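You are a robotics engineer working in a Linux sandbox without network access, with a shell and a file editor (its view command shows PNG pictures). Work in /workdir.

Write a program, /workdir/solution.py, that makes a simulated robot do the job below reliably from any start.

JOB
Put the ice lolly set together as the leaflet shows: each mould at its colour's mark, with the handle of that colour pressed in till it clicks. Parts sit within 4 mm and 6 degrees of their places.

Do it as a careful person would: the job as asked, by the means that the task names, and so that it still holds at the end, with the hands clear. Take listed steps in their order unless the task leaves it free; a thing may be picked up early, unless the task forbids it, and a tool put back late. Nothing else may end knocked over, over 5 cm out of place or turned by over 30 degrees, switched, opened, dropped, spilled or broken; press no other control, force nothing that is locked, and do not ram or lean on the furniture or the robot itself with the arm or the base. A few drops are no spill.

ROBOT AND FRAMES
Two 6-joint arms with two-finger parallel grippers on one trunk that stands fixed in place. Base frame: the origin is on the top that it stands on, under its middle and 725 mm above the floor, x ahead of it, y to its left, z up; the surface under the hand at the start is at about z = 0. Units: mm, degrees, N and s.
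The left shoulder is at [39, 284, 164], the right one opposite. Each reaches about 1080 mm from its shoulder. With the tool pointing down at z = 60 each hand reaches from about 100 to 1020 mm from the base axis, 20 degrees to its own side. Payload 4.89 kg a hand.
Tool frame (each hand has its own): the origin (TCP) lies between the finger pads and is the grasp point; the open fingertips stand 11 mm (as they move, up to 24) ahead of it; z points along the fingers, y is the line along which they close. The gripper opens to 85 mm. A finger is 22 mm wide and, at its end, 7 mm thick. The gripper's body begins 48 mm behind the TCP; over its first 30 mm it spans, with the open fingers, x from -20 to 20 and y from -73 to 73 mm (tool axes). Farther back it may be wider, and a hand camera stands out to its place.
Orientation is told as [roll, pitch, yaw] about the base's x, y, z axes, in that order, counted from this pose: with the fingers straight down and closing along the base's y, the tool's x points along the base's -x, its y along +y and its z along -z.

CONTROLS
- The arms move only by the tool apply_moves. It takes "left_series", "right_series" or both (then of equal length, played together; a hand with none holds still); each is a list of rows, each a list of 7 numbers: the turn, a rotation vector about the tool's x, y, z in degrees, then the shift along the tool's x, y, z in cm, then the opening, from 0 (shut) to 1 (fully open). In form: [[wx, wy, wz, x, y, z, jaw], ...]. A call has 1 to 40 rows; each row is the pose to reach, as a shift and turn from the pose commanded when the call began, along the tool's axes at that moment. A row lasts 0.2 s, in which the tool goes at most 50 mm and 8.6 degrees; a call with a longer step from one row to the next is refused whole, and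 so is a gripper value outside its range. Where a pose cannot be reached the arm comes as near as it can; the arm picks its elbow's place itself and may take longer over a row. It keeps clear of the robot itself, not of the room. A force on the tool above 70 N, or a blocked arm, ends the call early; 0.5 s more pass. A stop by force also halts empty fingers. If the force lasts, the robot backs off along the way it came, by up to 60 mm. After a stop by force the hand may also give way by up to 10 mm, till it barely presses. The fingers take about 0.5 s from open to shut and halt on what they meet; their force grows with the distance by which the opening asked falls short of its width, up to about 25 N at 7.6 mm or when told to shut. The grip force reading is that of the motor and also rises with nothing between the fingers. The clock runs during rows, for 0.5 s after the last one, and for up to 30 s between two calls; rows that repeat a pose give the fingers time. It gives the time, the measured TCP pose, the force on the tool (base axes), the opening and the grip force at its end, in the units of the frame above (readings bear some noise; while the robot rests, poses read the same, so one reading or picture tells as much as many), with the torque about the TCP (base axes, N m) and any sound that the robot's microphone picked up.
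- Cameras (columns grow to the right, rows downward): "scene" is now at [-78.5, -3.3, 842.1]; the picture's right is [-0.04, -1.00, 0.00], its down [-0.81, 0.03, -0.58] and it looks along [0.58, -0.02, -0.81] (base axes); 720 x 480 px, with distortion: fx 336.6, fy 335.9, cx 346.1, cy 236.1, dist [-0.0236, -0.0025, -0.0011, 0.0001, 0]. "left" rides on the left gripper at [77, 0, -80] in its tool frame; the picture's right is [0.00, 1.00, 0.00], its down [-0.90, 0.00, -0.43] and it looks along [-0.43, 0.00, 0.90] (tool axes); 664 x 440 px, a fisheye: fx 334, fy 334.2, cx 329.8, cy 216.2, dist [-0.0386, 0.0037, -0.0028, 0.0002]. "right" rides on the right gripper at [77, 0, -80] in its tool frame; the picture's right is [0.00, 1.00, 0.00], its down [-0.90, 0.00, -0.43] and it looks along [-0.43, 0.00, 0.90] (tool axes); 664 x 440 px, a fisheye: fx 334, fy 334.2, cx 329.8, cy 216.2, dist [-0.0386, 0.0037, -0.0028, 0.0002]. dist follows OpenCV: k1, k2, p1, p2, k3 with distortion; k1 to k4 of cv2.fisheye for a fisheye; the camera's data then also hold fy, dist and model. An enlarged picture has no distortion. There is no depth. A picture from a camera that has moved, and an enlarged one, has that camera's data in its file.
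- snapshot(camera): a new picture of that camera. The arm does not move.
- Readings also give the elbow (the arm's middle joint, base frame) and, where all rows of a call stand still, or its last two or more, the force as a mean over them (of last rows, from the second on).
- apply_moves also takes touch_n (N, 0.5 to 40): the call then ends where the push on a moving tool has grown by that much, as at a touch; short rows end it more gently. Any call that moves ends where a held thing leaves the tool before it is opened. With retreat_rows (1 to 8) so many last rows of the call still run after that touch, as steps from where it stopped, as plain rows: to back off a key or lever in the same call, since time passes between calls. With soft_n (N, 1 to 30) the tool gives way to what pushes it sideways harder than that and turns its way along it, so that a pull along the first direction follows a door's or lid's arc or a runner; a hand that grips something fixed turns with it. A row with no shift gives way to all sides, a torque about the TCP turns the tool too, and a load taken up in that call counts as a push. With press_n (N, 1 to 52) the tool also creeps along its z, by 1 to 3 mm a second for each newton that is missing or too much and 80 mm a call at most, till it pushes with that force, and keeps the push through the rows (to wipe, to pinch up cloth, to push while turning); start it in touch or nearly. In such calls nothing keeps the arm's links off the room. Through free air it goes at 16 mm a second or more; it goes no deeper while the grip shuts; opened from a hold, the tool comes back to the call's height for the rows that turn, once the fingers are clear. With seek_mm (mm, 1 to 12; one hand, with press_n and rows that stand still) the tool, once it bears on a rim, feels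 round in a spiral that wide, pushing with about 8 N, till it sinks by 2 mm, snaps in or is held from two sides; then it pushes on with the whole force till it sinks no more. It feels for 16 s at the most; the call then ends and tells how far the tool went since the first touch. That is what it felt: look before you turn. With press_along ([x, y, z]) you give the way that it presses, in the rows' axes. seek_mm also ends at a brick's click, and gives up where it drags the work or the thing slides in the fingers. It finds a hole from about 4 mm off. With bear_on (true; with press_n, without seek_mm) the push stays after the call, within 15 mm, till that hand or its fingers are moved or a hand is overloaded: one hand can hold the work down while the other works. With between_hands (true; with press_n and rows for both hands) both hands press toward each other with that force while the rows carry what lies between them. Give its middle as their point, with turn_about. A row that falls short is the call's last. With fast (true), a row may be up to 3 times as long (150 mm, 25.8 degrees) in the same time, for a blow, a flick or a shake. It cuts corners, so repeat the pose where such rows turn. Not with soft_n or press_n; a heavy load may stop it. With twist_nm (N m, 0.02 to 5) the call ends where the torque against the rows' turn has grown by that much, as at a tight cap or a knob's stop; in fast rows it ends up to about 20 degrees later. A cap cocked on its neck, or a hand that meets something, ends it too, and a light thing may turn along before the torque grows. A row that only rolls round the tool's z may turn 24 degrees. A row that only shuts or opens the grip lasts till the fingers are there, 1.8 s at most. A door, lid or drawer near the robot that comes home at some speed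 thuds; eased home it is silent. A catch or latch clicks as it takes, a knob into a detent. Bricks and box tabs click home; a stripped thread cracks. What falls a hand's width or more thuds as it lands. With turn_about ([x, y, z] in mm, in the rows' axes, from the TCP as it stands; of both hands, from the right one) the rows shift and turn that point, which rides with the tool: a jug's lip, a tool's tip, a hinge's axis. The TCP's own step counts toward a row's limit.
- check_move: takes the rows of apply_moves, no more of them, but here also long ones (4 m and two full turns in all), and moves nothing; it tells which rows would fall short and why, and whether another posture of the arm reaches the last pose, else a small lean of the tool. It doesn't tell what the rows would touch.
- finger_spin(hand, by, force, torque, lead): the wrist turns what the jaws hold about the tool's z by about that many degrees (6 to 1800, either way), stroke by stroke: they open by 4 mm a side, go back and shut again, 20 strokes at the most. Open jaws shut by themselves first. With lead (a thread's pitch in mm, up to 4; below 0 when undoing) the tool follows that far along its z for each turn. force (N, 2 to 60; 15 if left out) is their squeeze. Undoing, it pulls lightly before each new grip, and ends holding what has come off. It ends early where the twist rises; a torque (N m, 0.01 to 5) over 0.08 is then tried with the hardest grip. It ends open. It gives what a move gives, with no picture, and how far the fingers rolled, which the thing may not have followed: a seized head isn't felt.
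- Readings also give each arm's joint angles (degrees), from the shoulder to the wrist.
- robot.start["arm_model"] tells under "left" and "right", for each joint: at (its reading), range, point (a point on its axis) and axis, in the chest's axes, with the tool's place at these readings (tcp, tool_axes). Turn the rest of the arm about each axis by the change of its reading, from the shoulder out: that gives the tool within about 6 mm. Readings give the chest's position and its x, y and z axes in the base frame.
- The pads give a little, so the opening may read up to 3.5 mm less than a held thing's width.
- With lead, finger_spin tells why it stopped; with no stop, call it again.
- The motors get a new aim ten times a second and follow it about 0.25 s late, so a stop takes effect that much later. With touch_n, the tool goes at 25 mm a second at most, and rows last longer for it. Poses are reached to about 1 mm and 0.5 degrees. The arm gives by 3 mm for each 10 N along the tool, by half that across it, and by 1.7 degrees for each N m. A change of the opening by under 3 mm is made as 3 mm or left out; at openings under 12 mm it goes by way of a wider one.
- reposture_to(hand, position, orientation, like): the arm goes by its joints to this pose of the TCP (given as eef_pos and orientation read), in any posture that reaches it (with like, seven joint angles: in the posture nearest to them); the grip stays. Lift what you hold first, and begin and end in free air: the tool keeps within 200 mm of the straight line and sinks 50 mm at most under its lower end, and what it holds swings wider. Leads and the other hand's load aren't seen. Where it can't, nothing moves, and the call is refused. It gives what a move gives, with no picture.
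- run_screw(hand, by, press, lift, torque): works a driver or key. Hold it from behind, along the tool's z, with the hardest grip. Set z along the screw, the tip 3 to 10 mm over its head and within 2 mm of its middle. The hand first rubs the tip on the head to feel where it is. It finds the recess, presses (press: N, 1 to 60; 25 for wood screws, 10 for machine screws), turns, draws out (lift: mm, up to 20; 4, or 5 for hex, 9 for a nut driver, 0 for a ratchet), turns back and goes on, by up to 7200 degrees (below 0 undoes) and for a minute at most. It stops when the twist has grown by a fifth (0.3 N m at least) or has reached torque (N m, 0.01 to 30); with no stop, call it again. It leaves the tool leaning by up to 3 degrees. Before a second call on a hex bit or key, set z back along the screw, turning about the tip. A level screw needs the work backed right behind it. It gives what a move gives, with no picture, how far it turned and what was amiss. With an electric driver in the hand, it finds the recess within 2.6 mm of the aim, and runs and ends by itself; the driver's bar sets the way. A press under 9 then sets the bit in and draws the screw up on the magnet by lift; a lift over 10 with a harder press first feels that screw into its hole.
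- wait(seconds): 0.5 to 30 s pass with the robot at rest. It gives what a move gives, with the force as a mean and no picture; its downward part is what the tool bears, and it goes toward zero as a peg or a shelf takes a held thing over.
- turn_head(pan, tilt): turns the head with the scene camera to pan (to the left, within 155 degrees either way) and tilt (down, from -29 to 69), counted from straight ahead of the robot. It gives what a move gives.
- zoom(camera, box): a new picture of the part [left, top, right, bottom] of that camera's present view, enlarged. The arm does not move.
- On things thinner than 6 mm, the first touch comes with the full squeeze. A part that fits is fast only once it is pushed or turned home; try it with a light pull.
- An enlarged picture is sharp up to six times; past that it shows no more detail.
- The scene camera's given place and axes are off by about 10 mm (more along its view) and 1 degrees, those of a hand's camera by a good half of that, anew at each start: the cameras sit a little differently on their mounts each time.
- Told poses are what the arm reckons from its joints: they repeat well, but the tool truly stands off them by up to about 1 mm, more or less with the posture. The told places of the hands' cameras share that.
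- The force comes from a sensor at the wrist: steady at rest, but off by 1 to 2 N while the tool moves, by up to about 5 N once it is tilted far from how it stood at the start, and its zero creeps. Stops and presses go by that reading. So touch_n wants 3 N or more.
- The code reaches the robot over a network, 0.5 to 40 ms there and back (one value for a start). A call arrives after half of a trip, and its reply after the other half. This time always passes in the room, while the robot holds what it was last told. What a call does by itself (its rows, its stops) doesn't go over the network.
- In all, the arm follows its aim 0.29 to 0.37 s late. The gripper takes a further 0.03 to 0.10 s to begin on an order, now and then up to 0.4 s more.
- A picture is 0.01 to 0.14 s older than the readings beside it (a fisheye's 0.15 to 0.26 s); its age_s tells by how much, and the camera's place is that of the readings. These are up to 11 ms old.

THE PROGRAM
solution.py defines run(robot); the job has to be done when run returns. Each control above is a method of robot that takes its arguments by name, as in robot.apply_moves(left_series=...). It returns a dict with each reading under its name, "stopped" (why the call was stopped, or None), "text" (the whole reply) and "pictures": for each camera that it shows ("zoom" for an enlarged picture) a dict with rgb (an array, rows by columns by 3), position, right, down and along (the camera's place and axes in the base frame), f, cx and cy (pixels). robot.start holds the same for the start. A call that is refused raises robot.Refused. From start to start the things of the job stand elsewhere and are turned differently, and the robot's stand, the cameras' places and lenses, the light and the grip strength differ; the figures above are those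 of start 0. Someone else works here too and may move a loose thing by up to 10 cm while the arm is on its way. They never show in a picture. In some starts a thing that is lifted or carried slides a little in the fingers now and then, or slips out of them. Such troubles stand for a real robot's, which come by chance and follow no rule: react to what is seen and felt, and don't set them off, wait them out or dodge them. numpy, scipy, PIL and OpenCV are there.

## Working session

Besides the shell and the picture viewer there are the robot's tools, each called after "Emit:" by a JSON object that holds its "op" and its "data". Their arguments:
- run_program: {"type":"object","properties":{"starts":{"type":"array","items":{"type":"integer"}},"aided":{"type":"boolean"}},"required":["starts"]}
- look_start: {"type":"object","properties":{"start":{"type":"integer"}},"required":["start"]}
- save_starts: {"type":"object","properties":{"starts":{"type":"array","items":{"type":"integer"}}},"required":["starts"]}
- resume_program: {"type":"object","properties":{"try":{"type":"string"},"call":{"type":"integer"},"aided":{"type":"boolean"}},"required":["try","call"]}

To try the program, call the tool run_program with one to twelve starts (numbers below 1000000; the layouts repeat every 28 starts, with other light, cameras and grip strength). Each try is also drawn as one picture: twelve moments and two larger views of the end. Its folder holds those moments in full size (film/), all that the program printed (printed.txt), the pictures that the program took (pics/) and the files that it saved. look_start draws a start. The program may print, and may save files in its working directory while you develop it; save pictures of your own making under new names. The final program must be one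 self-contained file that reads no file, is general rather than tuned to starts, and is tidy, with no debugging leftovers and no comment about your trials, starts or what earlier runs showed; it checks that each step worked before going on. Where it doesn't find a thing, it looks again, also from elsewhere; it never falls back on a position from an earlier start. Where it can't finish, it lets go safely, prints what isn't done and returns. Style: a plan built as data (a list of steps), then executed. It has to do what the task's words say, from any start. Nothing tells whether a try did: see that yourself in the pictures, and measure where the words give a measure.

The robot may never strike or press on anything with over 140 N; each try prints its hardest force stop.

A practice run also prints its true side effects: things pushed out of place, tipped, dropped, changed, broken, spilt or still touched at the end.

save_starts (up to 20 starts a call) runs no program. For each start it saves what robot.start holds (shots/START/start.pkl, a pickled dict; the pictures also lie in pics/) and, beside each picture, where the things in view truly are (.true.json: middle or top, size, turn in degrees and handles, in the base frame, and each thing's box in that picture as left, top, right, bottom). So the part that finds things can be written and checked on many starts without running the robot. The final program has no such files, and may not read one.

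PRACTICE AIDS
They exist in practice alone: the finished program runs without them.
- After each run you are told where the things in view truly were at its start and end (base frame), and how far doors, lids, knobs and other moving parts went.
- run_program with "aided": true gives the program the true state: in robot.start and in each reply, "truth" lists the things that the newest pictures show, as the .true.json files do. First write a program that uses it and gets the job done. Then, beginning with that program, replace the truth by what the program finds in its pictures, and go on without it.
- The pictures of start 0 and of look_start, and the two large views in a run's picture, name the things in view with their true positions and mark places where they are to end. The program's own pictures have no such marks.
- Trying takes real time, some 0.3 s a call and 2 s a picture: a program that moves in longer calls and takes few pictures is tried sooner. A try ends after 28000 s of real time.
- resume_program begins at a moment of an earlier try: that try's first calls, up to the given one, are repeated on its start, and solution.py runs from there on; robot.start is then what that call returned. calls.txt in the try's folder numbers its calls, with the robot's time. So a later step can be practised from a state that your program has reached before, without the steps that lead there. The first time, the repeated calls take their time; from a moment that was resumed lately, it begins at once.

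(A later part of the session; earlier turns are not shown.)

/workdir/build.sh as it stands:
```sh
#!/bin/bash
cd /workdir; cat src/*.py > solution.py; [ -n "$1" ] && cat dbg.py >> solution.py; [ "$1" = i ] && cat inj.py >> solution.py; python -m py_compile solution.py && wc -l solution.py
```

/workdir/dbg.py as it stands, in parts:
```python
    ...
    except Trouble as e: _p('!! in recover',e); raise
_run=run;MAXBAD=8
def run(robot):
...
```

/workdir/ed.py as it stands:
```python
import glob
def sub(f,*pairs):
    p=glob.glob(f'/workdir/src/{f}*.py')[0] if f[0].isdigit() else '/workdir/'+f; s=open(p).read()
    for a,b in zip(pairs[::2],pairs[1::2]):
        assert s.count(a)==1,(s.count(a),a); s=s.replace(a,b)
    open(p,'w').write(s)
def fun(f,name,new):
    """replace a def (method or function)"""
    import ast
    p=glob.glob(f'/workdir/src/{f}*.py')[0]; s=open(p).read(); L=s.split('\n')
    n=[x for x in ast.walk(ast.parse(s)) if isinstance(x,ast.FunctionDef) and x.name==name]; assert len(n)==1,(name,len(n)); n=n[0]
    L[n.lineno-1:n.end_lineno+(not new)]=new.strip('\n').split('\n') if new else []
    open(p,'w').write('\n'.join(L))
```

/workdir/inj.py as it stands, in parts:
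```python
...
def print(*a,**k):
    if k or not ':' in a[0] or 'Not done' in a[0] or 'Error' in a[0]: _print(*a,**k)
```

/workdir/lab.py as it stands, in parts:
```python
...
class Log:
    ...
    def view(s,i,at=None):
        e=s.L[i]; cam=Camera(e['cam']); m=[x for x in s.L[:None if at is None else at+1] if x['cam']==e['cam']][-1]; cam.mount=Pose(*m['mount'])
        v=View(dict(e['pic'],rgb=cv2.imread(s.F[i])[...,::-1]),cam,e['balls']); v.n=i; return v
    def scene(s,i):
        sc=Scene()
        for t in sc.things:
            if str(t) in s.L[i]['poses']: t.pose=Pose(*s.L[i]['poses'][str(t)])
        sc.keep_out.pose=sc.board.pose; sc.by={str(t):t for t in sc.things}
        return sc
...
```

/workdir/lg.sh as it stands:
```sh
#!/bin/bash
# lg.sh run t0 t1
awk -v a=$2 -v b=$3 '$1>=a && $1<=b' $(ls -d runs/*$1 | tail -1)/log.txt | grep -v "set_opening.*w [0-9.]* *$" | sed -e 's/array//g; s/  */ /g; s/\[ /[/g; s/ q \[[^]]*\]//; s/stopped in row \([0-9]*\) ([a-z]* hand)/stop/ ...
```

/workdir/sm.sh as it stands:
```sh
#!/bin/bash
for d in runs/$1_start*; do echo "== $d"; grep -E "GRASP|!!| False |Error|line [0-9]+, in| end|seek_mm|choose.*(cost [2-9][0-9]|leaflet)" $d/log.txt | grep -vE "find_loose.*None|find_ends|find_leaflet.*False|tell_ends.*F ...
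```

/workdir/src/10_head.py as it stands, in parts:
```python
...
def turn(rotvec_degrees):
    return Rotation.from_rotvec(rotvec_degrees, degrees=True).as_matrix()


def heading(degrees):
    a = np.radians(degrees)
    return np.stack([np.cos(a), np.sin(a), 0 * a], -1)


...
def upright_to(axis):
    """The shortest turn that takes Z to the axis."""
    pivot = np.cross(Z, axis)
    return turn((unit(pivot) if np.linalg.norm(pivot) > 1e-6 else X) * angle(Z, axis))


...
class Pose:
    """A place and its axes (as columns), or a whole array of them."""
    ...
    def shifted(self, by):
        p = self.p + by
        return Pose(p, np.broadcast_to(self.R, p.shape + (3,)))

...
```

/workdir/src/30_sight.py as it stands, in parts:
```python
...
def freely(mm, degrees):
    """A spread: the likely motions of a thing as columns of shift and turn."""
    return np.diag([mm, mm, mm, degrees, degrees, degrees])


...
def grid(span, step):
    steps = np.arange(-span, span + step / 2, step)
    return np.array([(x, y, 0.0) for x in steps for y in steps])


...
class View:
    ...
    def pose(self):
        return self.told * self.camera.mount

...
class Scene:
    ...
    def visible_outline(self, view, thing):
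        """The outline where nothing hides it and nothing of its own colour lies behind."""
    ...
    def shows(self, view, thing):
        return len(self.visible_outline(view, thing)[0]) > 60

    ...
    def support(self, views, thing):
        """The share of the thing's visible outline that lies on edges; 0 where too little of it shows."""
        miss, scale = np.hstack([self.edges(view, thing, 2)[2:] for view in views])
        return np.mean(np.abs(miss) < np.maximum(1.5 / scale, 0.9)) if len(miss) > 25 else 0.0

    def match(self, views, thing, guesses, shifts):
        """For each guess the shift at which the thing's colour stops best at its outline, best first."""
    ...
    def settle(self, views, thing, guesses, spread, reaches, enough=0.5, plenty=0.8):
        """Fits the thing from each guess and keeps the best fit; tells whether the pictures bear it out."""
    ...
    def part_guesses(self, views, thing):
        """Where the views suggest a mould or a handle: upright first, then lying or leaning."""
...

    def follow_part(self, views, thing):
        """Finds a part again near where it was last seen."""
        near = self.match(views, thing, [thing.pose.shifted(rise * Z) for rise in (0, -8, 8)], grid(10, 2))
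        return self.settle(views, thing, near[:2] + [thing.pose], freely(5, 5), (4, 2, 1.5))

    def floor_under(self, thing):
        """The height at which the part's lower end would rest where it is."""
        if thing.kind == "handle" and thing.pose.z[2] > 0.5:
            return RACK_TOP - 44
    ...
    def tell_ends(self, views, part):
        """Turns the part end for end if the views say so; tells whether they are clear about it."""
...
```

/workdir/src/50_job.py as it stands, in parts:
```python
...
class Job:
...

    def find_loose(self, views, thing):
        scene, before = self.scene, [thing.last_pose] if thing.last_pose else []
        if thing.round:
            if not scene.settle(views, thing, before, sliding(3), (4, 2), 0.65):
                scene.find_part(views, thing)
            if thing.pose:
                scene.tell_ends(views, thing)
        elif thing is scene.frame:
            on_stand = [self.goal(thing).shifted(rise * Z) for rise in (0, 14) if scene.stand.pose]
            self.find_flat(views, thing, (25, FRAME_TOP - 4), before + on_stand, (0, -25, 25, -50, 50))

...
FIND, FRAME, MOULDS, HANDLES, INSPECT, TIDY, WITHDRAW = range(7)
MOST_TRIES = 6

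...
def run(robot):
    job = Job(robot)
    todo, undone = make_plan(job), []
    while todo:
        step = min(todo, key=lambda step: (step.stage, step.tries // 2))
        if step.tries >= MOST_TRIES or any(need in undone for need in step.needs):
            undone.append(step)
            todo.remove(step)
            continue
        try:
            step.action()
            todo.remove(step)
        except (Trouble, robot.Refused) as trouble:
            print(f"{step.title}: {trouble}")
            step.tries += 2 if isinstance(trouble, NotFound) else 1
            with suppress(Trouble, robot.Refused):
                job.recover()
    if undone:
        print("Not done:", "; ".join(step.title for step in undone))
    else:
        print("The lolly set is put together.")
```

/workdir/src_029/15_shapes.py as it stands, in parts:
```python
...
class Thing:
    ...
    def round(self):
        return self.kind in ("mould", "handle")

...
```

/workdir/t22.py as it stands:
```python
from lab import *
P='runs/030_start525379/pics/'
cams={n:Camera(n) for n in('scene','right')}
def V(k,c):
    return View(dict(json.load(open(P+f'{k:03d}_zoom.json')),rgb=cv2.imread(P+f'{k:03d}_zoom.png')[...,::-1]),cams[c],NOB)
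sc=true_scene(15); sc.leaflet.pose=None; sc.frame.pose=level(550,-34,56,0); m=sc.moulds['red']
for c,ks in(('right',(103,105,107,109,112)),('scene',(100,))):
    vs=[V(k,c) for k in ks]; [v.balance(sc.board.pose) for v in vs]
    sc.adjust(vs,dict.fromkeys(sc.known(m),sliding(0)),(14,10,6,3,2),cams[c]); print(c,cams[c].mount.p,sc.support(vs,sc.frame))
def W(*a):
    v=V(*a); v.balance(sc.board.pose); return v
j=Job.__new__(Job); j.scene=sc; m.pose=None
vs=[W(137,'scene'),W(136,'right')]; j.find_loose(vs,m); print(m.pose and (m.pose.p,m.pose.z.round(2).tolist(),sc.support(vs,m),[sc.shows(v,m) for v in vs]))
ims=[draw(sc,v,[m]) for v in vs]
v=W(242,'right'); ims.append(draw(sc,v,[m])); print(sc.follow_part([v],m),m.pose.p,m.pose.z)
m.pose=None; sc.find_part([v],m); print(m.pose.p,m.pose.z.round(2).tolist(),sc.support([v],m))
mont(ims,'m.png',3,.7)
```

View /workdir/m.png

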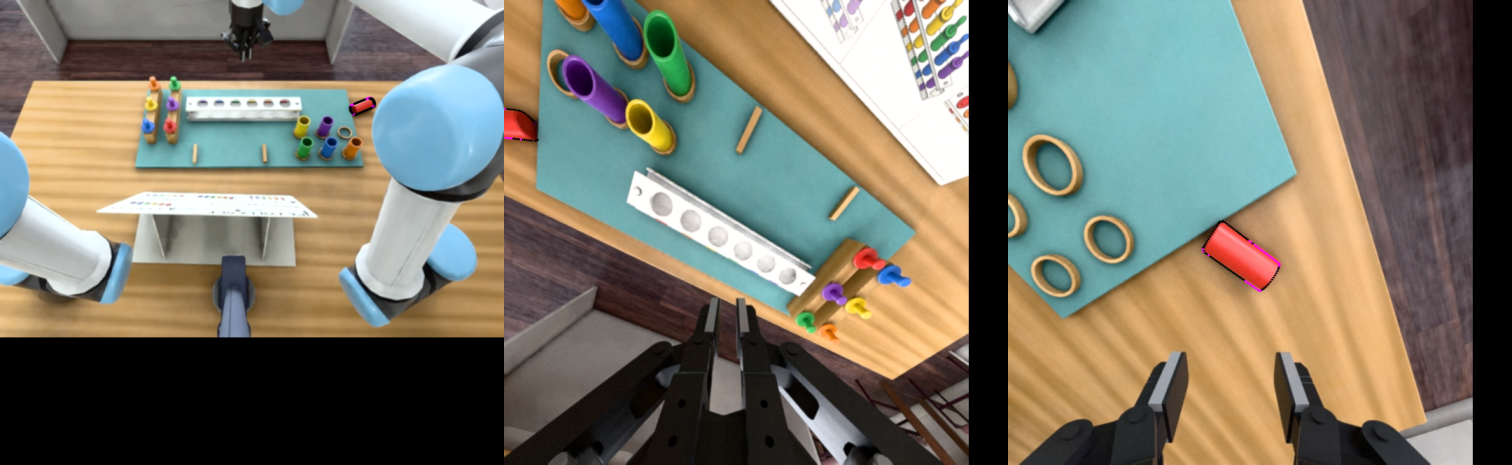

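```bash
cd /workdir && python - <<'E'
from ed import *
fun('30','follow_part','''    def follow_part(self, views, thing):
        """Finds a part again near where it was last seen, if need be turned another way."""
        before = thing.pose
        near = self.match(views, thing, [before.shifted(rise * Z) for rise in (0, -8, 8)], grid(10, 2))
        turned = (guess for guess in self.part_guesses(views, thing) if np.linalg.norm(guess.p - before.p) < 40)
        return (self.settle(views, thing, near[:2] + [before], freely(5, 5), (4, 2, 1.5))
                or self.settle(views, thing, turned, freely(6, 6), (6, 3, 2), 0.7))
''')
sub('50','''            if thing.pose:
                scene.tell_ends(views, thing)
''','''            if thing.pose and any(scene.shows(view, thing) for view in views if view.camera is not self.head):
                scene.tell_ends(views, thing)
            else:
                thing.pose = None
''','''    def find_loose(self, views, thing):
''','''    def find_loose(self, views, thing):
        """Looks for a part or the frame where it was, then anywhere; a part has to show to a hand's camera."""
''','MOST_TRIES = 6','MOST_TRIES = 8','step.tries += 2 if','step.tries += 3 if')
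E
cat >> t22.py <<'E'
for yaw in (-60,120,-90,-30):
  for tilt in (60,120,75):
    m.pose=Pose(np.array([564,-428,31.]),upright_to(turn(heading(yaw+90)*tilt)@Z)); t=time.time(); r=sc.follow_part([v],m); print(yaw,tilt,r,m.pose.p,m.pose.z,round(sc.support([v],m),2),round(time.time()-t,1))
print([len(sc.visible_outline(W(k,'right'),t)[0]) for k in (244,136) for t in sc.parts])
E
python t22.py; sed -n '/def follow_part/,/def floor_under/p' src/30_sight.py
```

```text
right [ 2.9 -1.3  0.5] 0.9919354838709677
scene [-0.8  4.7 -5.3] 0.9880952380952381
    def follow_part(self, views, thing):
        """Finds a part again near where it was last seen, if need be turned another way."""
        before = thing.pose
        near = self.match(views, thing, [before.shifted(rise * Z) for rise in (0, -8, 8)], grid(10, 2))
        turned = (guess for guess in self.part_guesses(views, thing) if np.linalg.norm(guess.p - before.p) < 40)
        return (self.settle(views, thing, near[:2] + [before], freely(5, 5), (4, 2, 1.5))
                or self.settle(views, thing, turned, freely(6, 6), (6, 3, 2), 0.7))

    def floor_under(self, thing):Traceback (most recent call last):
  File "/workdir/t22.py", line 13, in <module>
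    vs=[W(137,'scene'),W(136,'right')]; j.find_loose(vs,m); print(m.pose and (m.pose.p,m.pose.z.round(2).tolist(),sc.support(vs,m),[sc.shows(v,m) for v in vs]))
                                        ~~~~~~~~~~~~^^^^^^
  File "/workdir/src/50_job.py", line 113, in find_loose
    if thing.pose and any(scene.shows(view, thing) for view in views if view.camera is not self.head):
                      ~~~^^^^^^^^^^^^^^^^^^^^^^^^^^^^^^^^^^^^^^^^^^^^^^^^^^^^^^^^^^^^^^^^^^^^^^^^^^^^
  File "/workdir/src/50_job.py", line 113, in <genexpr>
    if thing.pose and any(scene.shows(view, thing) for view in views if view.camera is not self.head):
                                                                                           ^^^^^^^^^
AttributeError: 'Job' object has no attribute 'head'
```

```bash
cd /workdir && python - <<'E'
from ed import *
sub('50','''any(scene.shows(view, thing) for view in views if view.camera is not self.head):''','''scene.support([view for view in views if view.camera is not self.head], thing) > 0.5:''')
E
sed -i "s/j.scene=sc;/j.scene=sc; j.head=cams['scene'];/" t22.py; python t22.py
```

```text
right [ 2.9 -1.3  0.5] 0.9919354838709677
scene [-0.8  4.7 -5.3] 0.9880952380952381
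(array([ 571.4, -428.6,   17.4]), [0.42, -0.91, 0.0], np.float64(0.8553459119496856), [True, False])
True [ 572.4 -428.4   18.6] [ 0.5 -0.9 -0. ]
[ 572.3 -428.5   17.4] [0.45, -0.89, 0.0] 0.9912280701754386
-60 60 True [ 573.  -428.8   22.7] [ 0.5 -0.8  0.4] 0.68 0.1
-60 120 True [ 573.5 -430.    20.6] [ 0.4 -0.8 -0.4] 0.71 0.1
-60 75 True [ 572.6 -428.7   18.1] [ 0.5 -0.9  0. ] 1.0 0.0
120 60 True [ 573.4 -429.9   20.3] [-0.4  0.8  0.4] 0.57 0.1
120 120 True [ 572.8 -429.    19.4] [-0.4  0.8 -0.4] 0.85 0.0
120 75 True [ 572.5 -428.2   20. ] [-0.4  0.9  0.1] 0.79 0.1
-90 60 True [ 572.4 -428.5   18.3] [ 0.5 -0.9  0. ] 1.0 0.6
-90 120 True [ 572.4 -428.5   18.3] [ 0.5 -0.9  0. ] 1.0 0.7
-90 75 True [ 572.4 -428.5   18.3] [ 0.5 -0.9  0. ] 1.0 0.7
-30 60 True [ 572.4 -428.5   18.3] [ 0.5 -0.9  0. ] 1.0 0.6
-30 120 True [ 572.4 -428.5   18.3] [ 0.5 -0.9  0. ] 1.0 0.6
-30 75 True [ 572.4 -428.5   18.3] [ 0.5 -0.9  0. ] 1.0 0.6
[87, 115, 103, 110, 110, 104, 34, 56, 20, 54, 0, 52, 38, 12, 88, 92, 36, 95, 59, 64, 61, 59, 62, 60]
```

```bash
cd /workdir && ./build.sh d && sed -i 's/MAXBAD=8/MAXBAD=12/' solution.py dbg.py
```

```text
1836 solution.py
```

Emit:
{"op": "run_program", "data": {"starts": [525379,302680,401578,577755,425128,164925,84454,42959,87735,181592,979229,221132], "aided": true}}

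```text
start 525379: the program ran to its end; ended at 707 s after 331 calls; force stops 0; side effects: none; picture: runs/031_start525379/film.png
truly, at the start (base frame, mm): lolly frame middle [390.0, 10.0, 30.0], turned 90.0 degrees; red lolly mould middle [507.0, -462.0, 18.0], turned -175.0 degrees; orange lolly mould middle [390.0, -350.0, 48.0], turned 90.0 degrees; yellow lolly mould middle [465.0, -210.0, 48.0], turned 90.0 degrees; green lolly mould middle [390.0, -210.0, 48.0], turned 90.0 degrees; blue lolly mould middle [390.0, -280.0, 48.0], turned 90.0 degrees; purple lolly mould middle [465.0, -280.0, 48.0], turned 90.0 degrees; red lolly handle middle [450.0, 185.0, 64.0], turned 90.0 degrees; orange lolly handle middle [610.0, 250.0, 64.0], turned 90.0 degrees; yellow lolly handle middle [530.0, 250.0, 64.0], turned 90.0 degrees; green lolly handle middle [610.0, 185.0, 64.0], turned 90.0 degrees; blue lolly handle middle [450.0, 250.0, 64.0], turned 90.0 degrees; purple lolly handle middle [530.0, 185.0, 64.0], turned 90.0 degrees; lolly stand middle [550.0, -35.0, 39.0], turned 90.0 degrees; lolly board middle [500.0, -50.0, 33.0], turned 90.0 degrees; lolly leaflet middle [182.0, -129.0, 133.0], turned 91.0 degrees
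truly, at the end (base frame, mm): lolly frame middle [551.0, -34.0, 56.0], turned 90.0 degrees; red lolly mould middle [551.0, -164.0, 58.0], turned -144.0 degrees; orange lolly mould middle [550.0, -112.0, 58.0], turned 105.0 degrees; yellow lolly mould middle [551.0, -60.0, 58.0], turned 90.0 degrees; green lolly mould middle [550.0, -8.0, 58.0], turned 105.0 degrees; blue lolly mould middle [552.0, 44.0, 58.0], turned 91.0 degrees; purple lolly mould middle [551.0, 96.0, 58.0], turned 120.0 degrees; red lolly handle middle [551.0, -164.0, 86.0], turned 60.0 degrees; orange lolly handle middle [550.0, -112.0, 86.0], turned 60.0 degrees; yellow lolly handle middle [551.0, -60.0, 86.0], turned 60.0 degrees; green lolly handle middle [550.0, -8.0, 86.0], turned 75.0 degrees; blue lolly handle middle [552.0, 44.0, 86.0], turned 75.0 degrees; purple lolly handle middle [551.0, 96.0, 86.0], turned 75.0 degrees
The lolly set is put together.

start 302680: the program ran to its end; ended at 526 s after 275 calls; force stops 0; side effects: none; picture: runs/031_start302680/film.png
truly, at the start (base frame, mm): lolly frame middle [390.0, 10.0, 30.0], turned 90.0 degrees; red lolly mould middle [514.0, -368.0, 48.0], turned -30.0 degrees; orange lolly mould middle [367.0, -383.0, 48.0], turned 2.0 degrees; yellow lolly mould middle [465.0, -210.0, 48.0], turned 90.0 degrees; green lolly mould middle [390.0, -210.0, 48.0], turned 90.0 degrees; blue lolly mould middle [390.0, -280.0, 48.0], turned 90.0 degrees; purple lolly mould middle [514.0, -302.0, 48.0], turned 13.0 degrees; red lolly handle middle [450.0, 185.0, 64.0], turned 90.0 degrees; orange lolly handle middle [610.0, 250.0, 64.0], turned 90.0 degrees; yellow lolly handle middle [530.0, 250.0, 64.0],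 turned 90.0 degrees; green lolly handle middle [610.0, 185.0, 64.0], turned 90.0 degrees; blue lolly handle middle [450.0, 250.0, 64.0], turned 90.0 degrees; purple lolly handle middle [530.0, 185.0, 64.0], turned 90.0 degrees; lolly board middle [500.0, -50.0, 33.0], turned 90.0 degrees; lolly stand middle [550.0, -35.0, 39.0], turned 90.0 degrees
truly, at the end (base frame, mm): lolly frame middle [550.0, -34.0, 56.0], turned 90.0 degrees; red lolly mould middle [550.0, -164.0, 58.0], turned -15.0 degrees; orange lolly mould middle [549.0, -113.0, 58.0], turned -28.0 degrees; yellow lolly mould middle [549.0, -60.0, 58.0], turned 91.0 degrees; green lolly mould middle [549.0, -9.0, 58.0], turned 105.0 degrees; blue lolly mould middle [550.0, 44.0, 58.0], turned 120.0 degrees; purple lolly mould middle [550.0, 96.0, 58.0], turned 12.0 degrees; red lolly handle middle [550.0, -164.0, 86.0], turned 60.0 degrees; orange lolly handle middle [549.0, -113.0, 86.0], turned 60.0 degrees; yellow lolly handle middle [549.0, -60.0, 86.0], turned 60.0 degrees; green lolly handle middle [549.0, -9.0, 86.0], turned 75.0 degrees; blue lolly handle middle [550.0, 44.0, 86.0], turned 75.0 degrees; purple lolly handle middle [550.0, 96.0, 86.0], turned 75.0 degrees
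The lolly set is put together.

start 401578: the program ran to its end; ended at 525 s after 276 calls; force stops 0; side effects: none; picture: runs/031_start401578/film.png
truly, at the start (base frame, mm): lolly frame middle [390.0, 10.0, 30.0], turned 90.0 degrees; red lolly mould middle [486.0, -440.0, 36.0], turned -80.0 degrees; orange lolly mould middle [399.0, -421.0, 36.0], turned 65.0 degrees; yellow lolly mould middle [465.0, -210.0, 48.0], turned 90.0 degrees; green lolly mould middle [390.0, -210.0, 48.0], turned 90.0 degrees; blue lolly mould middle [390.0, -280.0, 48.0], turned 90.0 degrees; purple lolly mould middle [465.0, -280.0, 48.0], turned 90.0 degrees; red lolly handle middle [450.0, 185.0, 64.0], turned 90.0 degrees; orange lolly handle middle [610.0, 250.0, 64.0], turned 90.0 degrees; yellow lolly handle middle [530.0, 250.0, 64.0], turned 90.0 degrees; green lolly handle middle [610.0, 185.0, 64.0], turned 90.0 degrees; blue lolly handle middle [450.0, 250.0, 64.0], turned 90.0 degrees; purple lolly handle middle [530.0, 185.0, 64.0], turned 90.0 degrees; lolly stand middle [550.0, -35.0, 39.0], turned 90.0 degrees; lolly board middle [500.0, -50.0, 33.0], turned 90.0 degrees; lolly leaflet middle [197.0, -128.0, 133.0], turned 95.0 degrees
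truly, at the end (base frame, mm): lolly frame middle [550.0, -36.0, 56.0], turned 90.0 degrees; red lolly mould middle [550.0, -166.0, 58.0], turned -64.0 degrees; orange lolly mould middle [550.0, -113.0, 58.0], turned 80.0 degrees; yellow lolly mould middle [549.0, -62.0, 58.0], turned 90.0 degrees; green lolly mould middle [550.0, -9.0, 58.0], turned 105.0 degrees; blue lolly mould middle [551.0, 43.0, 58.0], turned 90.0 degrees; purple lolly mould middle [550.0, 95.0, 58.0], turned 120.0 degrees; red lolly handle middle [550.0, -166.0, 86.0], turned 60.0 degrees; orange lolly handle middle [550.0, -113.0, 86.0], turned 60.0 degrees; yellow lolly handle middle [549.0, -62.0, 86.0], turned 60.0 degrees; green lolly handle middle [550.0, -9.0, 86.0], turned 75.0 degrees; blue lolly handle middle [551.0, 43.0, 86.0], turned 75.0 degrees; purple lolly handle middle [550.0, 95.0, 86.0], turned 76.0 degrees
The lolly set is put together.

start 577755: the program ran to its end; ended at 541 s after 273 calls; force stops 0; side effects: none; picture: runs/031_start577755/film.png
truly, at the start (base frame, mm): lolly frame middle [390.0, 10.0, 30.0], turned 90.0 degrees; red lolly mould middle [415.0, -416.0, 36.0], turned -42.0 degrees; orange lolly mould middle [390.0, -350.0, 48.0], turned 90.0 degrees; yellow lolly mould middle [481.0, -169.0, 48.0], turned 1.0 degrees; green lolly mould middle [390.0, -210.0, 48.0], turned 90.0 degrees; blue lolly mould middle [390.0, -280.0, 48.0], turned 90.0 degrees; purple lolly mould middle [502.0, -305.0, 48.0], turned 126.0 degrees; red lolly handle middle [450.0, 185.0, 64.0], turned 90.0 degrees; orange lolly handle middle [610.0, 250.0, 64.0], turned 90.0 degrees; yellow lolly handle middle [530.0, 250.0, 64.0], turned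 90.0 degrees; green lolly handle middle [610.0, 185.0, 64.0], turned 90.0 degrees; blue lolly handle middle [450.0, 250.0, 64.0], turned 90.0 degrees; purple lolly handle middle [530.0, 185.0, 64.0], turned 90.0 degrees; lolly stand middle [550.0, -35.0, 39.0], turned 90.0 degrees; lolly board middle [500.0, -50.0, 33.0], turned 90.0 degrees
truly, at the end (base frame, mm): lolly frame middle [551.0, -35.0, 56.0], turned 90.0 degrees; red lolly mould middle [551.0, -165.0, 58.0], turned -41.0 degrees; orange lolly mould middle [550.0, -114.0, 58.0], turned 90.0 degrees; yellow lolly mould middle [550.0, -60.0, 58.0], turned -29.0 degrees; green lolly mould middle [549.0, -9.0, 58.0], turned 105.0 degrees; blue lolly mould middle [550.0, 43.0, 58.0], turned 119.0 degrees; purple lolly mould middle [552.0, 95.0, 58.0], turned 156.0 degrees; red lolly handle middle [551.0, -165.0, 86.0], turned 60.0 degrees; orange lolly handle middle [550.0, -114.0, 86.0], turned 60.0 degrees; yellow lolly handle middle [550.0, -60.0, 86.0], turned 60.0 degrees; green lolly handle middle [549.0, -9.0, 86.0], turned 75.0 degrees; blue lolly handle middle [550.0, 43.0, 86.0], turned 75.0 degrees; purple lolly handle middle [552.0, 95.0, 86.0], turned 75.0 degrees
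The lolly set is put together.

start 425128: the program ran to its end; ended at 573 s after 292 calls; force stops 0; side effects: none; picture: runs/031_start425128/film.png
truly, at the start (base frame, mm): lolly frame middle [390.0, 10.0, 30.0], turned 90.0 degrees; red lolly mould middle [465.0, -350.0, 48.0], turned 90.0 degrees; orange lolly mould middle [422.0, -414.0, 36.0], turned -36.0 degrees; yellow lolly mould middle [465.0, -210.0, 48.0], turned 90.0 degrees; green lolly mould middle [390.0, -210.0, 48.0], turned 90.0 degrees; blue lolly mould middle [390.0, -280.0, 48.0], turned 90.0 degrees; purple lolly mould middle [504.0, -283.0, 48.0], turned 38.0 degrees; red lolly handle middle [450.0, 185.0, 64.0], turned 90.0 degrees; orange lolly handle middle [610.0, 250.0, 64.0], turned 90.0 degrees; yellow lolly handle middle [530.0, 250.0, 64.0], turned 90.0 degrees; green lolly handle middle [610.0, 185.0, 64.0], turned 90.0 degrees; blue lolly handle middle [450.0, 250.0, 64.0], turned 90.0 degrees; purple lolly handle middle [530.0, 185.0, 64.0], turned 90.0 degrees; lolly stand middle [550.0, -35.0, 39.0], turned 90.0 degrees; lolly board middle [500.0, -50.0, 33.0], turned 90.0 degrees
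truly, at the end (base frame, mm): lolly frame middle [551.0, -35.0, 56.0], turned 90.0 degrees; red lolly mould middle [552.0, -165.0, 58.0], turned 120.0 degrees; orange lolly mould middle [551.0, -113.0, 58.0], turned -6.0 degrees; yellow lolly mould middle [550.0, -61.0, 58.0], turned 90.0 degrees; green lolly mould middle [552.0, -10.0, 58.0], turned 105.0 degrees; blue lolly mould middle [550.0, 44.0, 58.0], turned 119.0 degrees; purple lolly mould middle [551.0, 94.0, 58.0], turned 67.0 degrees; red lolly handle middle [552.0, -165.0, 86.0], turned 60.0 degrees; orange lolly handle middle [551.0, -113.0, 86.0], turned 60.0 degrees; yellow lolly handle middle [550.0, -61.0, 86.0], turned 60.0 degrees; green lolly handle middle [552.0, -10.0, 86.0], turned 75.0 degrees; blue lolly handle middle [550.0, 44.0, 86.0], turned 73.0 degrees; purple lolly handle middle [551.0, 94.0, 86.0], turned 75.0 degrees
purple mould to its mark: the purple mould does not sit in its place
The lolly set is put together.

start 164925: the program ran to its end; ended at 556 s after 278 calls; force stops 0; side effects: none; picture: runs/031_start164925/film.png
truly, at the start (base frame, mm): lolly frame middle [269.0, -71.0, 30.0], turned 135.0 degrees; red lolly mould middle [651.0, -286.0, 36.0], turned 85.0 degrees; orange lolly mould middle [575.0, -401.0, 36.0], turned -85.0 degrees; yellow lolly mould middle [477.0, -173.0, 48.0], turned 135.0 degrees; green lolly mould middle [424.0, -226.0, 48.0], turned 135.0 degrees; blue lolly mould middle [474.0, -276.0, 48.0], turned 135.0 degrees; purple lolly mould middle [569.0, -206.0, 48.0], turned 178.0 degrees; red lolly handle middle [187.0, 95.0, 64.0], turned 135.0 degrees; orange lolly handle middle [255.0, 255.0, 64.0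], turned 135.0 degrees; yellow lolly handle middle [198.0, 198.0, 64.0], turned 135.0 degrees; green lolly handle middle [301.0, 209.0, 64.0], turned 135.0 degrees; blue lolly handle middle [141.0, 141.0, 64.0], turned 135.0 degrees; purple lolly handle middle [244.0, 152.0, 64.0], turned 135.0 degrees; lolly leaflet middle [230.0, -296.0, 133.0], turned 128.0 degrees; lolly board middle [389.0, -35.0, 33.0], turned 135.0 degrees; lolly stand middle [414.0, 11.0, 39.0], turned 135.0 degrees
truly, at the end (base frame, mm): lolly frame middle [414.0, 10.0, 56.0], turned 135.0 degrees; red lolly mould middle [507.0, -81.0, 58.0], turned 86.0 degrees; orange lolly mould middle [469.0, -45.0, 58.0], turned -71.0 degrees; yellow lolly mould middle [432.0, -7.0, 58.0], turned 150.0 degrees; green lolly mould middle [395.0, 28.0, 58.0], turned 150.0 degrees; blue lolly mould middle [358.0, 65.0, 58.0], turned 150.0 degrees; purple lolly mould middle [321.0, 102.0, 58.0], turned -166.0 degrees; red lolly handle middle [507.0, -81.0, 86.0], turned 150.0 degrees; orange lolly handle middle [469.0, -45.0, 86.0], turned 135.0 degrees; yellow lolly handle middle [432.0, -7.0, 86.0], turned 135.0 degrees; green lolly handle middle [395.0, 28.0, 86.0], turned 120.0 degrees; blue lolly handle middle [358.0, 65.0, 86.0], turned 150.0 degrees; purple lolly handle middle [321.0, 102.0, 86.0], turned 135.0 degrees
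The lolly set is put together.

start 84454: the program ran to its end; ended at 644 s after 313 calls; force stops 0; side effects: none; picture: runs/031_start84454/film.png
truly, at the start (base frame, mm): lolly frame middle [390.0, -140.0, 30.0], turned 90.0 degrees; red lolly mould middle [504.0, -495.0, 48.0], turned -46.0 degrees; orange lolly mould middle [372.0, -536.0, 48.0], turned 10.0 degrees; yellow lolly mould middle [465.0, -360.0, 48.0], turned 90.0 degrees; green lolly mould middle [390.0, -360.0, 48.0], turned 90.0 degrees; blue lolly mould middle [390.0, -430.0, 48.0], turned 90.0 degrees; purple lolly mould middle [465.0, -430.0, 48.0], turned 90.0 degrees; red lolly handle middle [450.0, 35.0, 64.0], turned 90.0 degrees; orange lolly handle middle [610.0, 100.0, 64.0], turned 90.0 degrees; yellow lolly handle middle [530.0, 100.0, 64.0], turned 90.0 degrees; green lolly handle middle [610.0, 35.0, 64.0], turned 90.0 degrees; blue lolly handle middle [450.0, 100.0, 64.0], turned 90.0 degrees; purple lolly handle middle [530.0, 35.0, 64.0], turned 90.0 degrees; lolly leaflet middle [197.0, -115.0, 133.0], turned 88.0 degrees; lolly board middle [500.0, -200.0, 33.0], turned 90.0 degrees; lolly stand middle [550.0, -185.0, 39.0], turned 90.0 degrees
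truly, at the end (base frame, mm): lolly frame middle [551.0, -185.0, 56.0], turned 90.0 degrees; red lolly mould middle [551.0, -316.0, 58.0], turned -16.0 degrees; orange lolly mould middle [550.0, -263.0, 58.0], turned 99.0 degrees; yellow lolly mould middle [551.0, -212.0, 58.0], turned 106.0 degrees; green lolly mould middle [551.0, -160.0, 58.0], turned 120.0 degrees; blue lolly mould middle [550.0, -108.0, 58.0], turned 135.0 degrees; purple lolly mould middle [549.0, -56.0, 58.0], turned 135.0 degrees; red lolly handle middle [551.0, -316.0, 86.0], turned 75.0 degrees; orange lolly handle middle [550.0, -263.0, 86.0], turned 59.0 degrees; yellow lolly handle middle [551.0, -212.0, 86.0], turned 75.0 degrees; green lolly handle middle [551.0, -160.0, 86.0], turned 75.0 degrees; blue lolly handle middle [550.0, -108.0, 86.0], turned 76.0 degrees; purple lolly handle middle [549.0, -56.0, 86.0], turned 90.0 degrees
The lolly set is put together.

start 42959: the program ran to its end; ended at 552 s after 279 calls; force stops 0; side effects: none; picture: runs/031_start42959/film.png
truly, at the start (base frame, mm): lolly frame middle [269.0, -71.0, 30.0], turned 135.0 degrees; red lolly mould middle [658.0, -289.0, 36.0], turned -155.0 degrees; orange lolly mould middle [563.0, -403.0, 36.0], turned 117.0 degrees; yellow lolly mould middle [477.0, -173.0, 48.0], turned 135.0 degrees; green lolly mould middle [424.0, -226.0, 48.0], turned 135.0 degrees; blue lolly mould middle [512.0, -260.0, 48.0], turned -118.0 degrees; purple lolly mould middle [554.0, -188.0, 48.0], turned -165.0 degrees; red lolly handle middle [187.0, 95.0, 64.0], turned 135.0 degrees; orange lolly handle middle [255.0, 255.0, 64.0], turned 135.0 degrees; yellow lolly handle middle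 [198.0, 198.0, 64.0], turned 135.0 degrees; green lolly handle middle [301.0, 209.0, 64.0], turned 135.0 degrees; blue lolly handle middle [141.0, 141.0, 64.0], turned 135.0 degrees; purple lolly handle middle [244.0, 152.0, 64.0], turned 135.0 degrees; lolly stand middle [414.0, 11.0, 39.0], turned 135.0 degrees; lolly leaflet middle [258.0, -345.0, 133.0], turned 126.0 degrees; lolly board middle [389.0, -35.0, 33.0], turned 135.0 degrees
truly, at the end (base frame, mm): lolly frame middle [414.0, 10.0, 56.0], turned 135.0 degrees; red lolly mould middle [506.0, -82.0, 58.0], turned -155.0 degrees; orange lolly mould middle [467.0, -45.0, 58.0], turned 117.0 degrees; yellow lolly mould middle [431.0, -8.0, 58.0], turned 150.0 degrees; green lolly mould middle [395.0, 29.0, 58.0], turned 150.0 degrees; blue lolly mould middle [360.0, 66.0, 58.0], turned -103.0 degrees; purple lolly mould middle [322.0, 102.0, 58.0], turned -150.0 degrees; red lolly handle middle [506.0, -82.0, 86.0], turned 150.0 degrees; orange lolly handle middle [467.0, -45.0, 86.0], turned 105.0 degrees; yellow lolly handle middle [431.0, -8.0, 86.0], turned 120.0 degrees; green lolly handle middle [395.0, 29.0, 86.0], turned 120.0 degrees; blue lolly handle middle [360.0, 66.0, 86.0], turned 150.0 degrees; purple lolly handle middle [322.0, 102.0, 86.0], turned 135.0 degrees
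The lolly set is put together.

start 87735: the program ran to its end; ended at 568 s after 277 calls; force stops 0; side effects: none; picture: runs/031_start87735/film.png
truly, at the start (base frame, mm): lolly frame middle [390.0, 10.0, 30.0], turned 90.0 degrees; red lolly mould middle [511.0, -377.0, 48.0], turned 4.0 degrees; orange lolly mould middle [389.0, -449.0, 36.0], turned 91.0 degrees; yellow lolly mould middle [465.0, -210.0, 48.0], turned 90.0 degrees; green lolly mould middle [390.0, -210.0, 48.0], turned 90.0 degrees; blue lolly mould middle [390.0, -280.0, 48.0], turned 90.0 degrees; purple lolly mould middle [465.0, -280.0, 48.0], turned 90.0 degrees; red lolly handle middle [450.0, 185.0, 64.0], turned 90.0 degrees; orange lolly handle middle [610.0, 250.0, 64.0], turned 90.0 degrees; yellow lolly handle middle [530.0, 250.0, 64.0], turned 90.0 degrees; green lolly handle middle [610.0, 185.0, 64.0], turned 90.0 degrees; blue lolly handle middle [450.0, 250.0, 64.0], turned 90.0 degrees; purple lolly handle middle [530.0, 185.0, 64.0], turned 90.0 degrees; lolly board middle [500.0, -50.0, 33.0], turned 90.0 degrees; lolly stand middle [550.0, -35.0, 39.0], turned 90.0 degrees; lolly leaflet middle [223.0, -108.0, 133.0], turned 86.0 degrees
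truly, at the end (base frame, mm): lolly frame middle [551.0, -36.0, 56.0], turned 90.0 degrees; red lolly mould middle [551.0, -164.0, 58.0], turned -12.0 degrees; orange lolly mould middle [551.0, -113.0, 58.0], turned 96.0 degrees; yellow lolly mould middle [550.0, -63.0, 58.0], turned 106.0 degrees; green lolly mould middle [551.0, -10.0, 58.0], turned 120.0 degrees; blue lolly mould middle [551.0, 42.0, 58.0], turned 121.0 degrees; purple lolly mould middle [550.0, 94.0, 58.0], turned 120.0 degrees; red lolly handle middle [551.0, -164.0, 86.0], turned 59.0 degrees; orange lolly handle middle [551.0, -113.0, 86.0], turned 60.0 degrees; yellow lolly handle middle [550.0, -63.0, 86.0], turned 60.0 degrees; green lolly handle middle [551.0, -10.0, 86.0], turned 75.0 degrees; blue lolly handle middle [551.0, 42.0, 86.0], turned 75.0 degrees; purple lolly handle middle [550.0, 94.0, 86.0], turned 75.0 degrees
The lolly set is put together.

start 181592: the program ran to its end; ended at 570 s after 288 calls; force stops 0; side effects: none; picture: runs/031_start181592/film.png
truly, at the start (base frame, mm): lolly frame middle [390.0, 10.0, 30.0], turned 90.0 degrees; red lolly mould middle [413.0, -428.0, 36.0], turned -119.0 degrees; orange lolly mould middle [390.0, -350.0, 48.0], turned 90.0 degrees; yellow lolly mould middle [465.0, -210.0, 48.0], turned 90.0 degrees; green lolly mould middle [390.0, -210.0, 48.0], turned 90.0 degrees; blue lolly mould middle [390.0, -280.0, 48.0], turned 90.0 degrees; purple lolly mould middle [484.0, -314.0, 48.0], turned -146.0 degrees; red lolly handle middle [450.0, 185.0, 64.0], turned 90.0 degrees; orange lolly handle middle [610.0, 250.0, 64.0], turned 90.0 degrees; yellow lolly handle middle [530.0, 250.0, 64.0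], turned 90.0 degrees; green lolly handle middle [610.0, 185.0, 64.0], turned 90.0 degrees; blue lolly handle middle [450.0, 250.0, 64.0], turned 90.0 degrees; purple lolly handle middle [530.0, 185.0, 64.0], turned 90.0 degrees; lolly stand middle [550.0, -35.0, 39.0], turned 90.0 degrees; lolly board middle [500.0, -50.0, 33.0], turned 90.0 degrees
truly, at the end (base frame, mm): lolly frame middle [551.0, -35.0, 56.0], turned 90.0 degrees; red lolly mould middle [549.0, -165.0, 58.0], turned -89.0 degrees; orange lolly mould middle [550.0, -113.0, 58.0], turned 120.0 degrees; yellow lolly mould middle [550.0, -61.0, 58.0], turned 98.0 degrees; green lolly mould middle [549.0, -9.0, 58.0], turned 105.0 degrees; blue lolly mould middle [551.0, 42.0, 58.0], turned 121.0 degrees; purple lolly mould middle [550.0, 95.0, 58.0], turned -116.0 degrees; red lolly handle middle [549.0, -165.0, 86.0], turned 60.0 degrees; orange lolly handle middle [550.0, -113.0, 86.0], turned 60.0 degrees; yellow lolly handle middle [550.0, -61.0, 86.0], turned 60.0 degrees; green lolly handle middle [549.0, -9.0, 86.0], turned 75.0 degrees; blue lolly handle middle [551.0, 42.0, 86.0], turned 75.0 degrees; purple lolly handle middle [550.0, 95.0, 86.0], turned 75.0 degrees
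The lolly set is put together.

start 979229: the program ran to its end; ended at 545 s after 278 calls; force stops 0; side effects: none; picture: runs/031_start979229/film.png
truly, at the start (base frame, mm): lolly frame middle [339.0, -141.0, 30.0], turned 135.0 degrees; red lolly mould middle [709.0, -370.0, 36.0], turned 69.0 degrees; orange lolly mould middle [631.0, -467.0, 36.0], turned -97.0 degrees; yellow lolly mould middle [548.0, -244.0, 48.0], turned 135.0 degrees; green lolly mould middle [495.0, -297.0, 48.0], turned 135.0 degrees; blue lolly mould middle [544.0, -346.0, 48.0], turned 135.0 degrees; purple lolly mould middle [598.0, -293.0, 48.0], turned 135.0 degrees; red lolly handle middle [258.0, 25.0, 64.0], turned 135.0 degrees; orange lolly handle middle [325.0, 184.0, 64.0], turned 135.0 degrees; yellow lolly handle middle [269.0, 127.0, 64.0], turned 135.0 degrees; green lolly handle middle [371.0, 138.0, 64.0], turned 135.0 degrees; blue lolly handle middle [212.0, 71.0, 64.0], turned 135.0 degrees; purple lolly handle middle [315.0, 81.0, 64.0], turned 135.0 degrees; lolly leaflet middle [335.0, -396.0, 133.0], turned 137.0 degrees; lolly stand middle [484.0, -60.0, 39.0], turned 135.0 degrees; lolly board middle [460.0, -106.0, 33.0], turned 135.0 degrees
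truly, at the end (base frame, mm): lolly frame middle [484.0, -60.0, 56.0], turned 135.0 degrees; red lolly mould middle [577.0, -152.0, 58.0], turned 55.0 degrees; orange lolly mould middle [539.0, -114.0, 58.0], turned -96.0 degrees; yellow lolly mould middle [503.0, -80.0, 58.0], turned 150.0 degrees; green lolly mould middle [465.0, -42.0, 58.0], turned 151.0 degrees; blue lolly mould middle [430.0, -7.0, 58.0], turned 150.0 degrees; purple lolly mould middle [393.0, 33.0, 58.0], turned 150.0 degrees; red lolly handle middle [577.0, -152.0, 86.0], turned 151.0 degrees; orange lolly handle middle [539.0, -114.0, 86.0], turned 120.0 degrees; yellow lolly handle middle [503.0, -80.0, 86.0], turned 135.0 degrees; green lolly handle middle [465.0, -42.0, 86.0], turned 119.0 degrees; blue lolly handle middle [430.0, -7.0, 86.0], turned 150.0 degrees; purple lolly handle middle [393.0, 33.0, 86.0], turned 135.0 degrees
The lolly set is put together.

start 221132: the program ran to its end; ended at 575 s after 288 calls; force stops 0; side effects: none; picture: runs/031_start221132/film.png
truly, at the start (base frame, mm): lolly frame middle [390.0, -40.0, 30.0], turned 90.0 degrees; red lolly mould middle [427.0, -462.0, 36.0], turned -2.0 degrees; orange lolly mould middle [390.0, -400.0, 48.0], turned 90.0 degrees; yellow lolly mould middle [465.0, -260.0, 48.0], turned 90.0 degrees; green lolly mould middle [390.0, -260.0, 48.0], turned 90.0 degrees; blue lolly mould middle [390.0, -330.0, 48.0], turned 90.0 degrees; purple lolly mould middle [465.0, -330.0, 48.0], turned 90.0 degrees; red lolly handle middle [450.0, 135.0, 64.0], turned 90.0 degrees; orange lolly handle middle [610.0, 200.0, 64.0], turned 90.0 degrees; yellow lolly handle middle [530.0, 200.0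, 64.0], turned 90.0 degrees; green lolly handle middle [610.0, 135.0, 64.0], turned 90.0 degrees; blue lolly handle middle [450.0, 200.0, 64.0], turned 90.0 degrees; purple lolly handle middle [530.0, 135.0, 64.0], turned 90.0 degrees; lolly board middle [500.0, -100.0, 33.0], turned 90.0 degrees; lolly stand middle [550.0, -85.0, 39.0], turned 90.0 degrees; lolly leaflet middle [194.0, -44.0, 133.0], turned 96.0 degrees
truly, at the end (base frame, mm): lolly frame middle [551.0, -85.0, 56.0], turned 90.0 degrees; red lolly mould middle [551.0, -214.0, 58.0], turned 13.0 degrees; orange lolly mould middle [552.0, -163.0, 58.0], turned 106.0 degrees; yellow lolly mould middle [550.0, -110.0, 58.0], turned 90.0 degrees; green lolly mould middle [550.0, -58.0, 58.0], turned 105.0 degrees; blue lolly mould middle [550.0, -8.0, 58.0], turned 90.0 degrees; purple lolly mould middle [551.0, 44.0, 58.0], turned 150.0 degrees; red lolly handle middle [551.0, -214.0, 86.0], turned 60.0 degrees; orange lolly handle middle [552.0, -163.0, 86.0], turned 60.0 degrees; yellow lolly handle middle [550.0, -110.0, 86.0], turned 60.0 degrees; green lolly handle middle [550.0, -58.0, 86.0], turned 75.0 degrees; blue lolly handle middle [550.0, -8.0, 86.0], turned 75.0 degrees; purple lolly handle middle [551.0, 44.0, 86.0], turned 74.0 degrees
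The lolly set is put together.
```

```bash
cd /workdir && ./sm.sh 031 8; t=$(grep "does not sit" runs/031_start425128/log.txt | awk '{print $1}'); ./lg.sh 031_start425128 $((t-32)) $((t+30)) 170 | grep -v -E "find_ends|lose find_set" | head -30
```

```text
== runs/031_start164925
630 GRASP redH  [0.1 -1.4 -0.8] 1 seen [-0.8 -0.8 -0.4] 1.8
660 # tell_ends [41] False 0.64 orangeH: err [-0.5 -0.6 0. ] tilt 0.0/0
665 # tell_ends [41, 42] False 0.74 orangeH: err [-0.5 -0.6 0. ] tilt 0.0/0
721 # tell_ends [46] False 0.73 yellowH: err [0.2 0.1 0. ] tilt 0.0/0
900 end
== runs/031_start181592
841 end
== runs/031_start221132
876 end
== runs/031_start302680
380 l seek [-1.7, 0.9, -33.7]
560 GRASP redH  [0.2 0.8 -2.7] 1 seen [0. 0. 0.] 0.0
838 end
== runs/031_start401578
831 end
== runs/031_start425128
567 r seek [1.4, -1.9, -33.8]
572 !! TROUBLE the purpleM does not sit in its place
572 !! lose recover stand: err [-0.1 1.4] tilt 0.0/0 yaw -0.07
576 !! lose find_set stand: None true ([550, -35, 39], 0)
576 !! lose find_set frame: err [-1.4 1.1 -0. ] tilt 0.0/0 yaw -0.07
576 !! lose find_set redM: err [-0.2 -1.7 -0. ] tilt 0.0/0
576 !! lose find_set orangeM: err [0.7 -0.5 -0. ] tilt 0.0/0
576 !! lose find_set yellowM: err [0.7 -1.4 -0. ] tilt 0.0/0
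== runs/031_start42959
867 end
== runs/031_start525379
432 !! MOVED leaflet [173, -9, 133] [185, -10, 133] 0
1026 end
== runs/031_start577755
605 # tell_ends [41] False 0.72 orangeH: err [-0.3 0.4 0. ] tilt 0.0/0
860 end
== runs/031_start84454
949 end
== runs/031_start87735
411 l seek [1.3, -0.2, -32.9]
927 end
== runs/031_start979229
352 l seek [-1.6, 0.6, -33.2]
873 end
 541 r travel [549.7 96.2 178.4] d [0.6 -0. -0.1] tilt 0 F [1.1 -0.4 -0.9] w 34.8 
 543 r drive_home [549.7 96.2 137.4] d [-0. -0.4 -0.3] tilt 1 F [1.1 0.2 -1.6] w 34.8 
 544 r drive_home [549.7 96.2 137.4] d [-0.1 -0.3 -0.4] tilt 1 F [0.4 -0.4 -1.4] w 34.8 
 548 r lower [549.7 96.2 85.4] d [0.5 0.1 35.9] tilt 1 F [0.9 0. 0.4] w 34.8 {'touch_n': 8.0} ['stop: touch; the commanded pose now l']
 555 r press [550.2 96.3 121.3] d [0.1 0. -0.1] tilt 0 F [-0.4 -2.5 9.6] w 34.8 {'press_n': 10} 
 567 r press [550.3 96.3 121.2] d [1.1 -1.8 -33.5] tilt 2 F [1. -0.3 -0.1] w 34.8 {'press_n': 10, 'seek_mm': 4} ['the right tool went since the first touch: [1.4, -1.9, -
 570 r release [551.4 94.5 183.7] d [0.1 -0.2 0.1] tilt 2 F [1.4 0.5 -1.9] w 47.6 
 572 # seat [40] True 0.92 purple mould: err [0.6 -0.4 -0. ] tilt 0.0/0
 572 # mouth 0.32 purple mould: err [0.6 -0.4 -0. ] tilt 0.0/0
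 572 !! lose __init__ purple mould: err [0.6 -0.4 -0. ] tilt 0.0/0
 572 !! TROUBLE the purple mould does not sit in its place
 572 !! lose recover stand: err [-0.1 1.4] tilt 0.0/0 yaw -0.07
 574 r travel [553. -38.9 262.3] d [-0.3 -0. -0.3] tilt 0 F [0.9 0.7 -1.2] w 47.6 
 577 # find_set [42, 41] True 0.77 set: [549.8 -34. 0. ] true None
 577 # find_loose [42, 41] True 0.90 purple mould: err [-0.3 -0.9 -0. ] tilt 0.0/0
 577 # mouth 0.33 purple mould: err [-0.3 -0.9 -0. ] tilt 0.0/0
 581 == choose red handle right 0>0 cost 6 [550.8 -167.1 86. ]
 583 r travel [450.3 184.9 182. ] d [-0.2 -0.3 -0.9] tilt 0 F [0.8 0.1 -0.7] w 47.6 
 586 # follow_part [45] True 0.94 red handle: err [0.2 0.2 0.9] tilt 0.2/0
 586 # comes_to_rest [45] True 0.96 red handle: err [0.4 -0.1 0. ] tilt 0.0/0
 586 # tell_ends [45] False 0.96 red handle: err [0.4 -0.1 0. ] tilt 0.0/0
 588 r travel [450.4 184.9 152. ] d [0.8 0.7 -0.1] tilt 0 F [0.6 0.4 -0.1] w 38.4 
 591 r lower [450.4 184.9 102. ] d [0.3 -0.7 0.3] tilt 0 F [0.9 1. -0.9] w 38.4 {'touch_n': 6} 
 597 r pick_up [450.6 184.1 202.4] d [0. 0.3 -0.3] tilt 0 F [1.3 0.8 -1.4] w 17.2 
 600 r travel [557.2 -191.3 224. ] d [-0.6 -0.3 -0.6] tilt 0 F [0.8 0.6 -0.8] w 17.2 
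 602 # check_grasp [46] True 0.95 red handle: err [0.2 -1.2 -1. ] tilt 1.4/1
 602 grasp red handle true slide [0.7 0.8 -1. ] 1 seen [0. 0. 0.] 0.0
 602 # seat [46] True 0.94 red mould: err [-0.1 -0.4 -0. ] tilt 0.0/0
```

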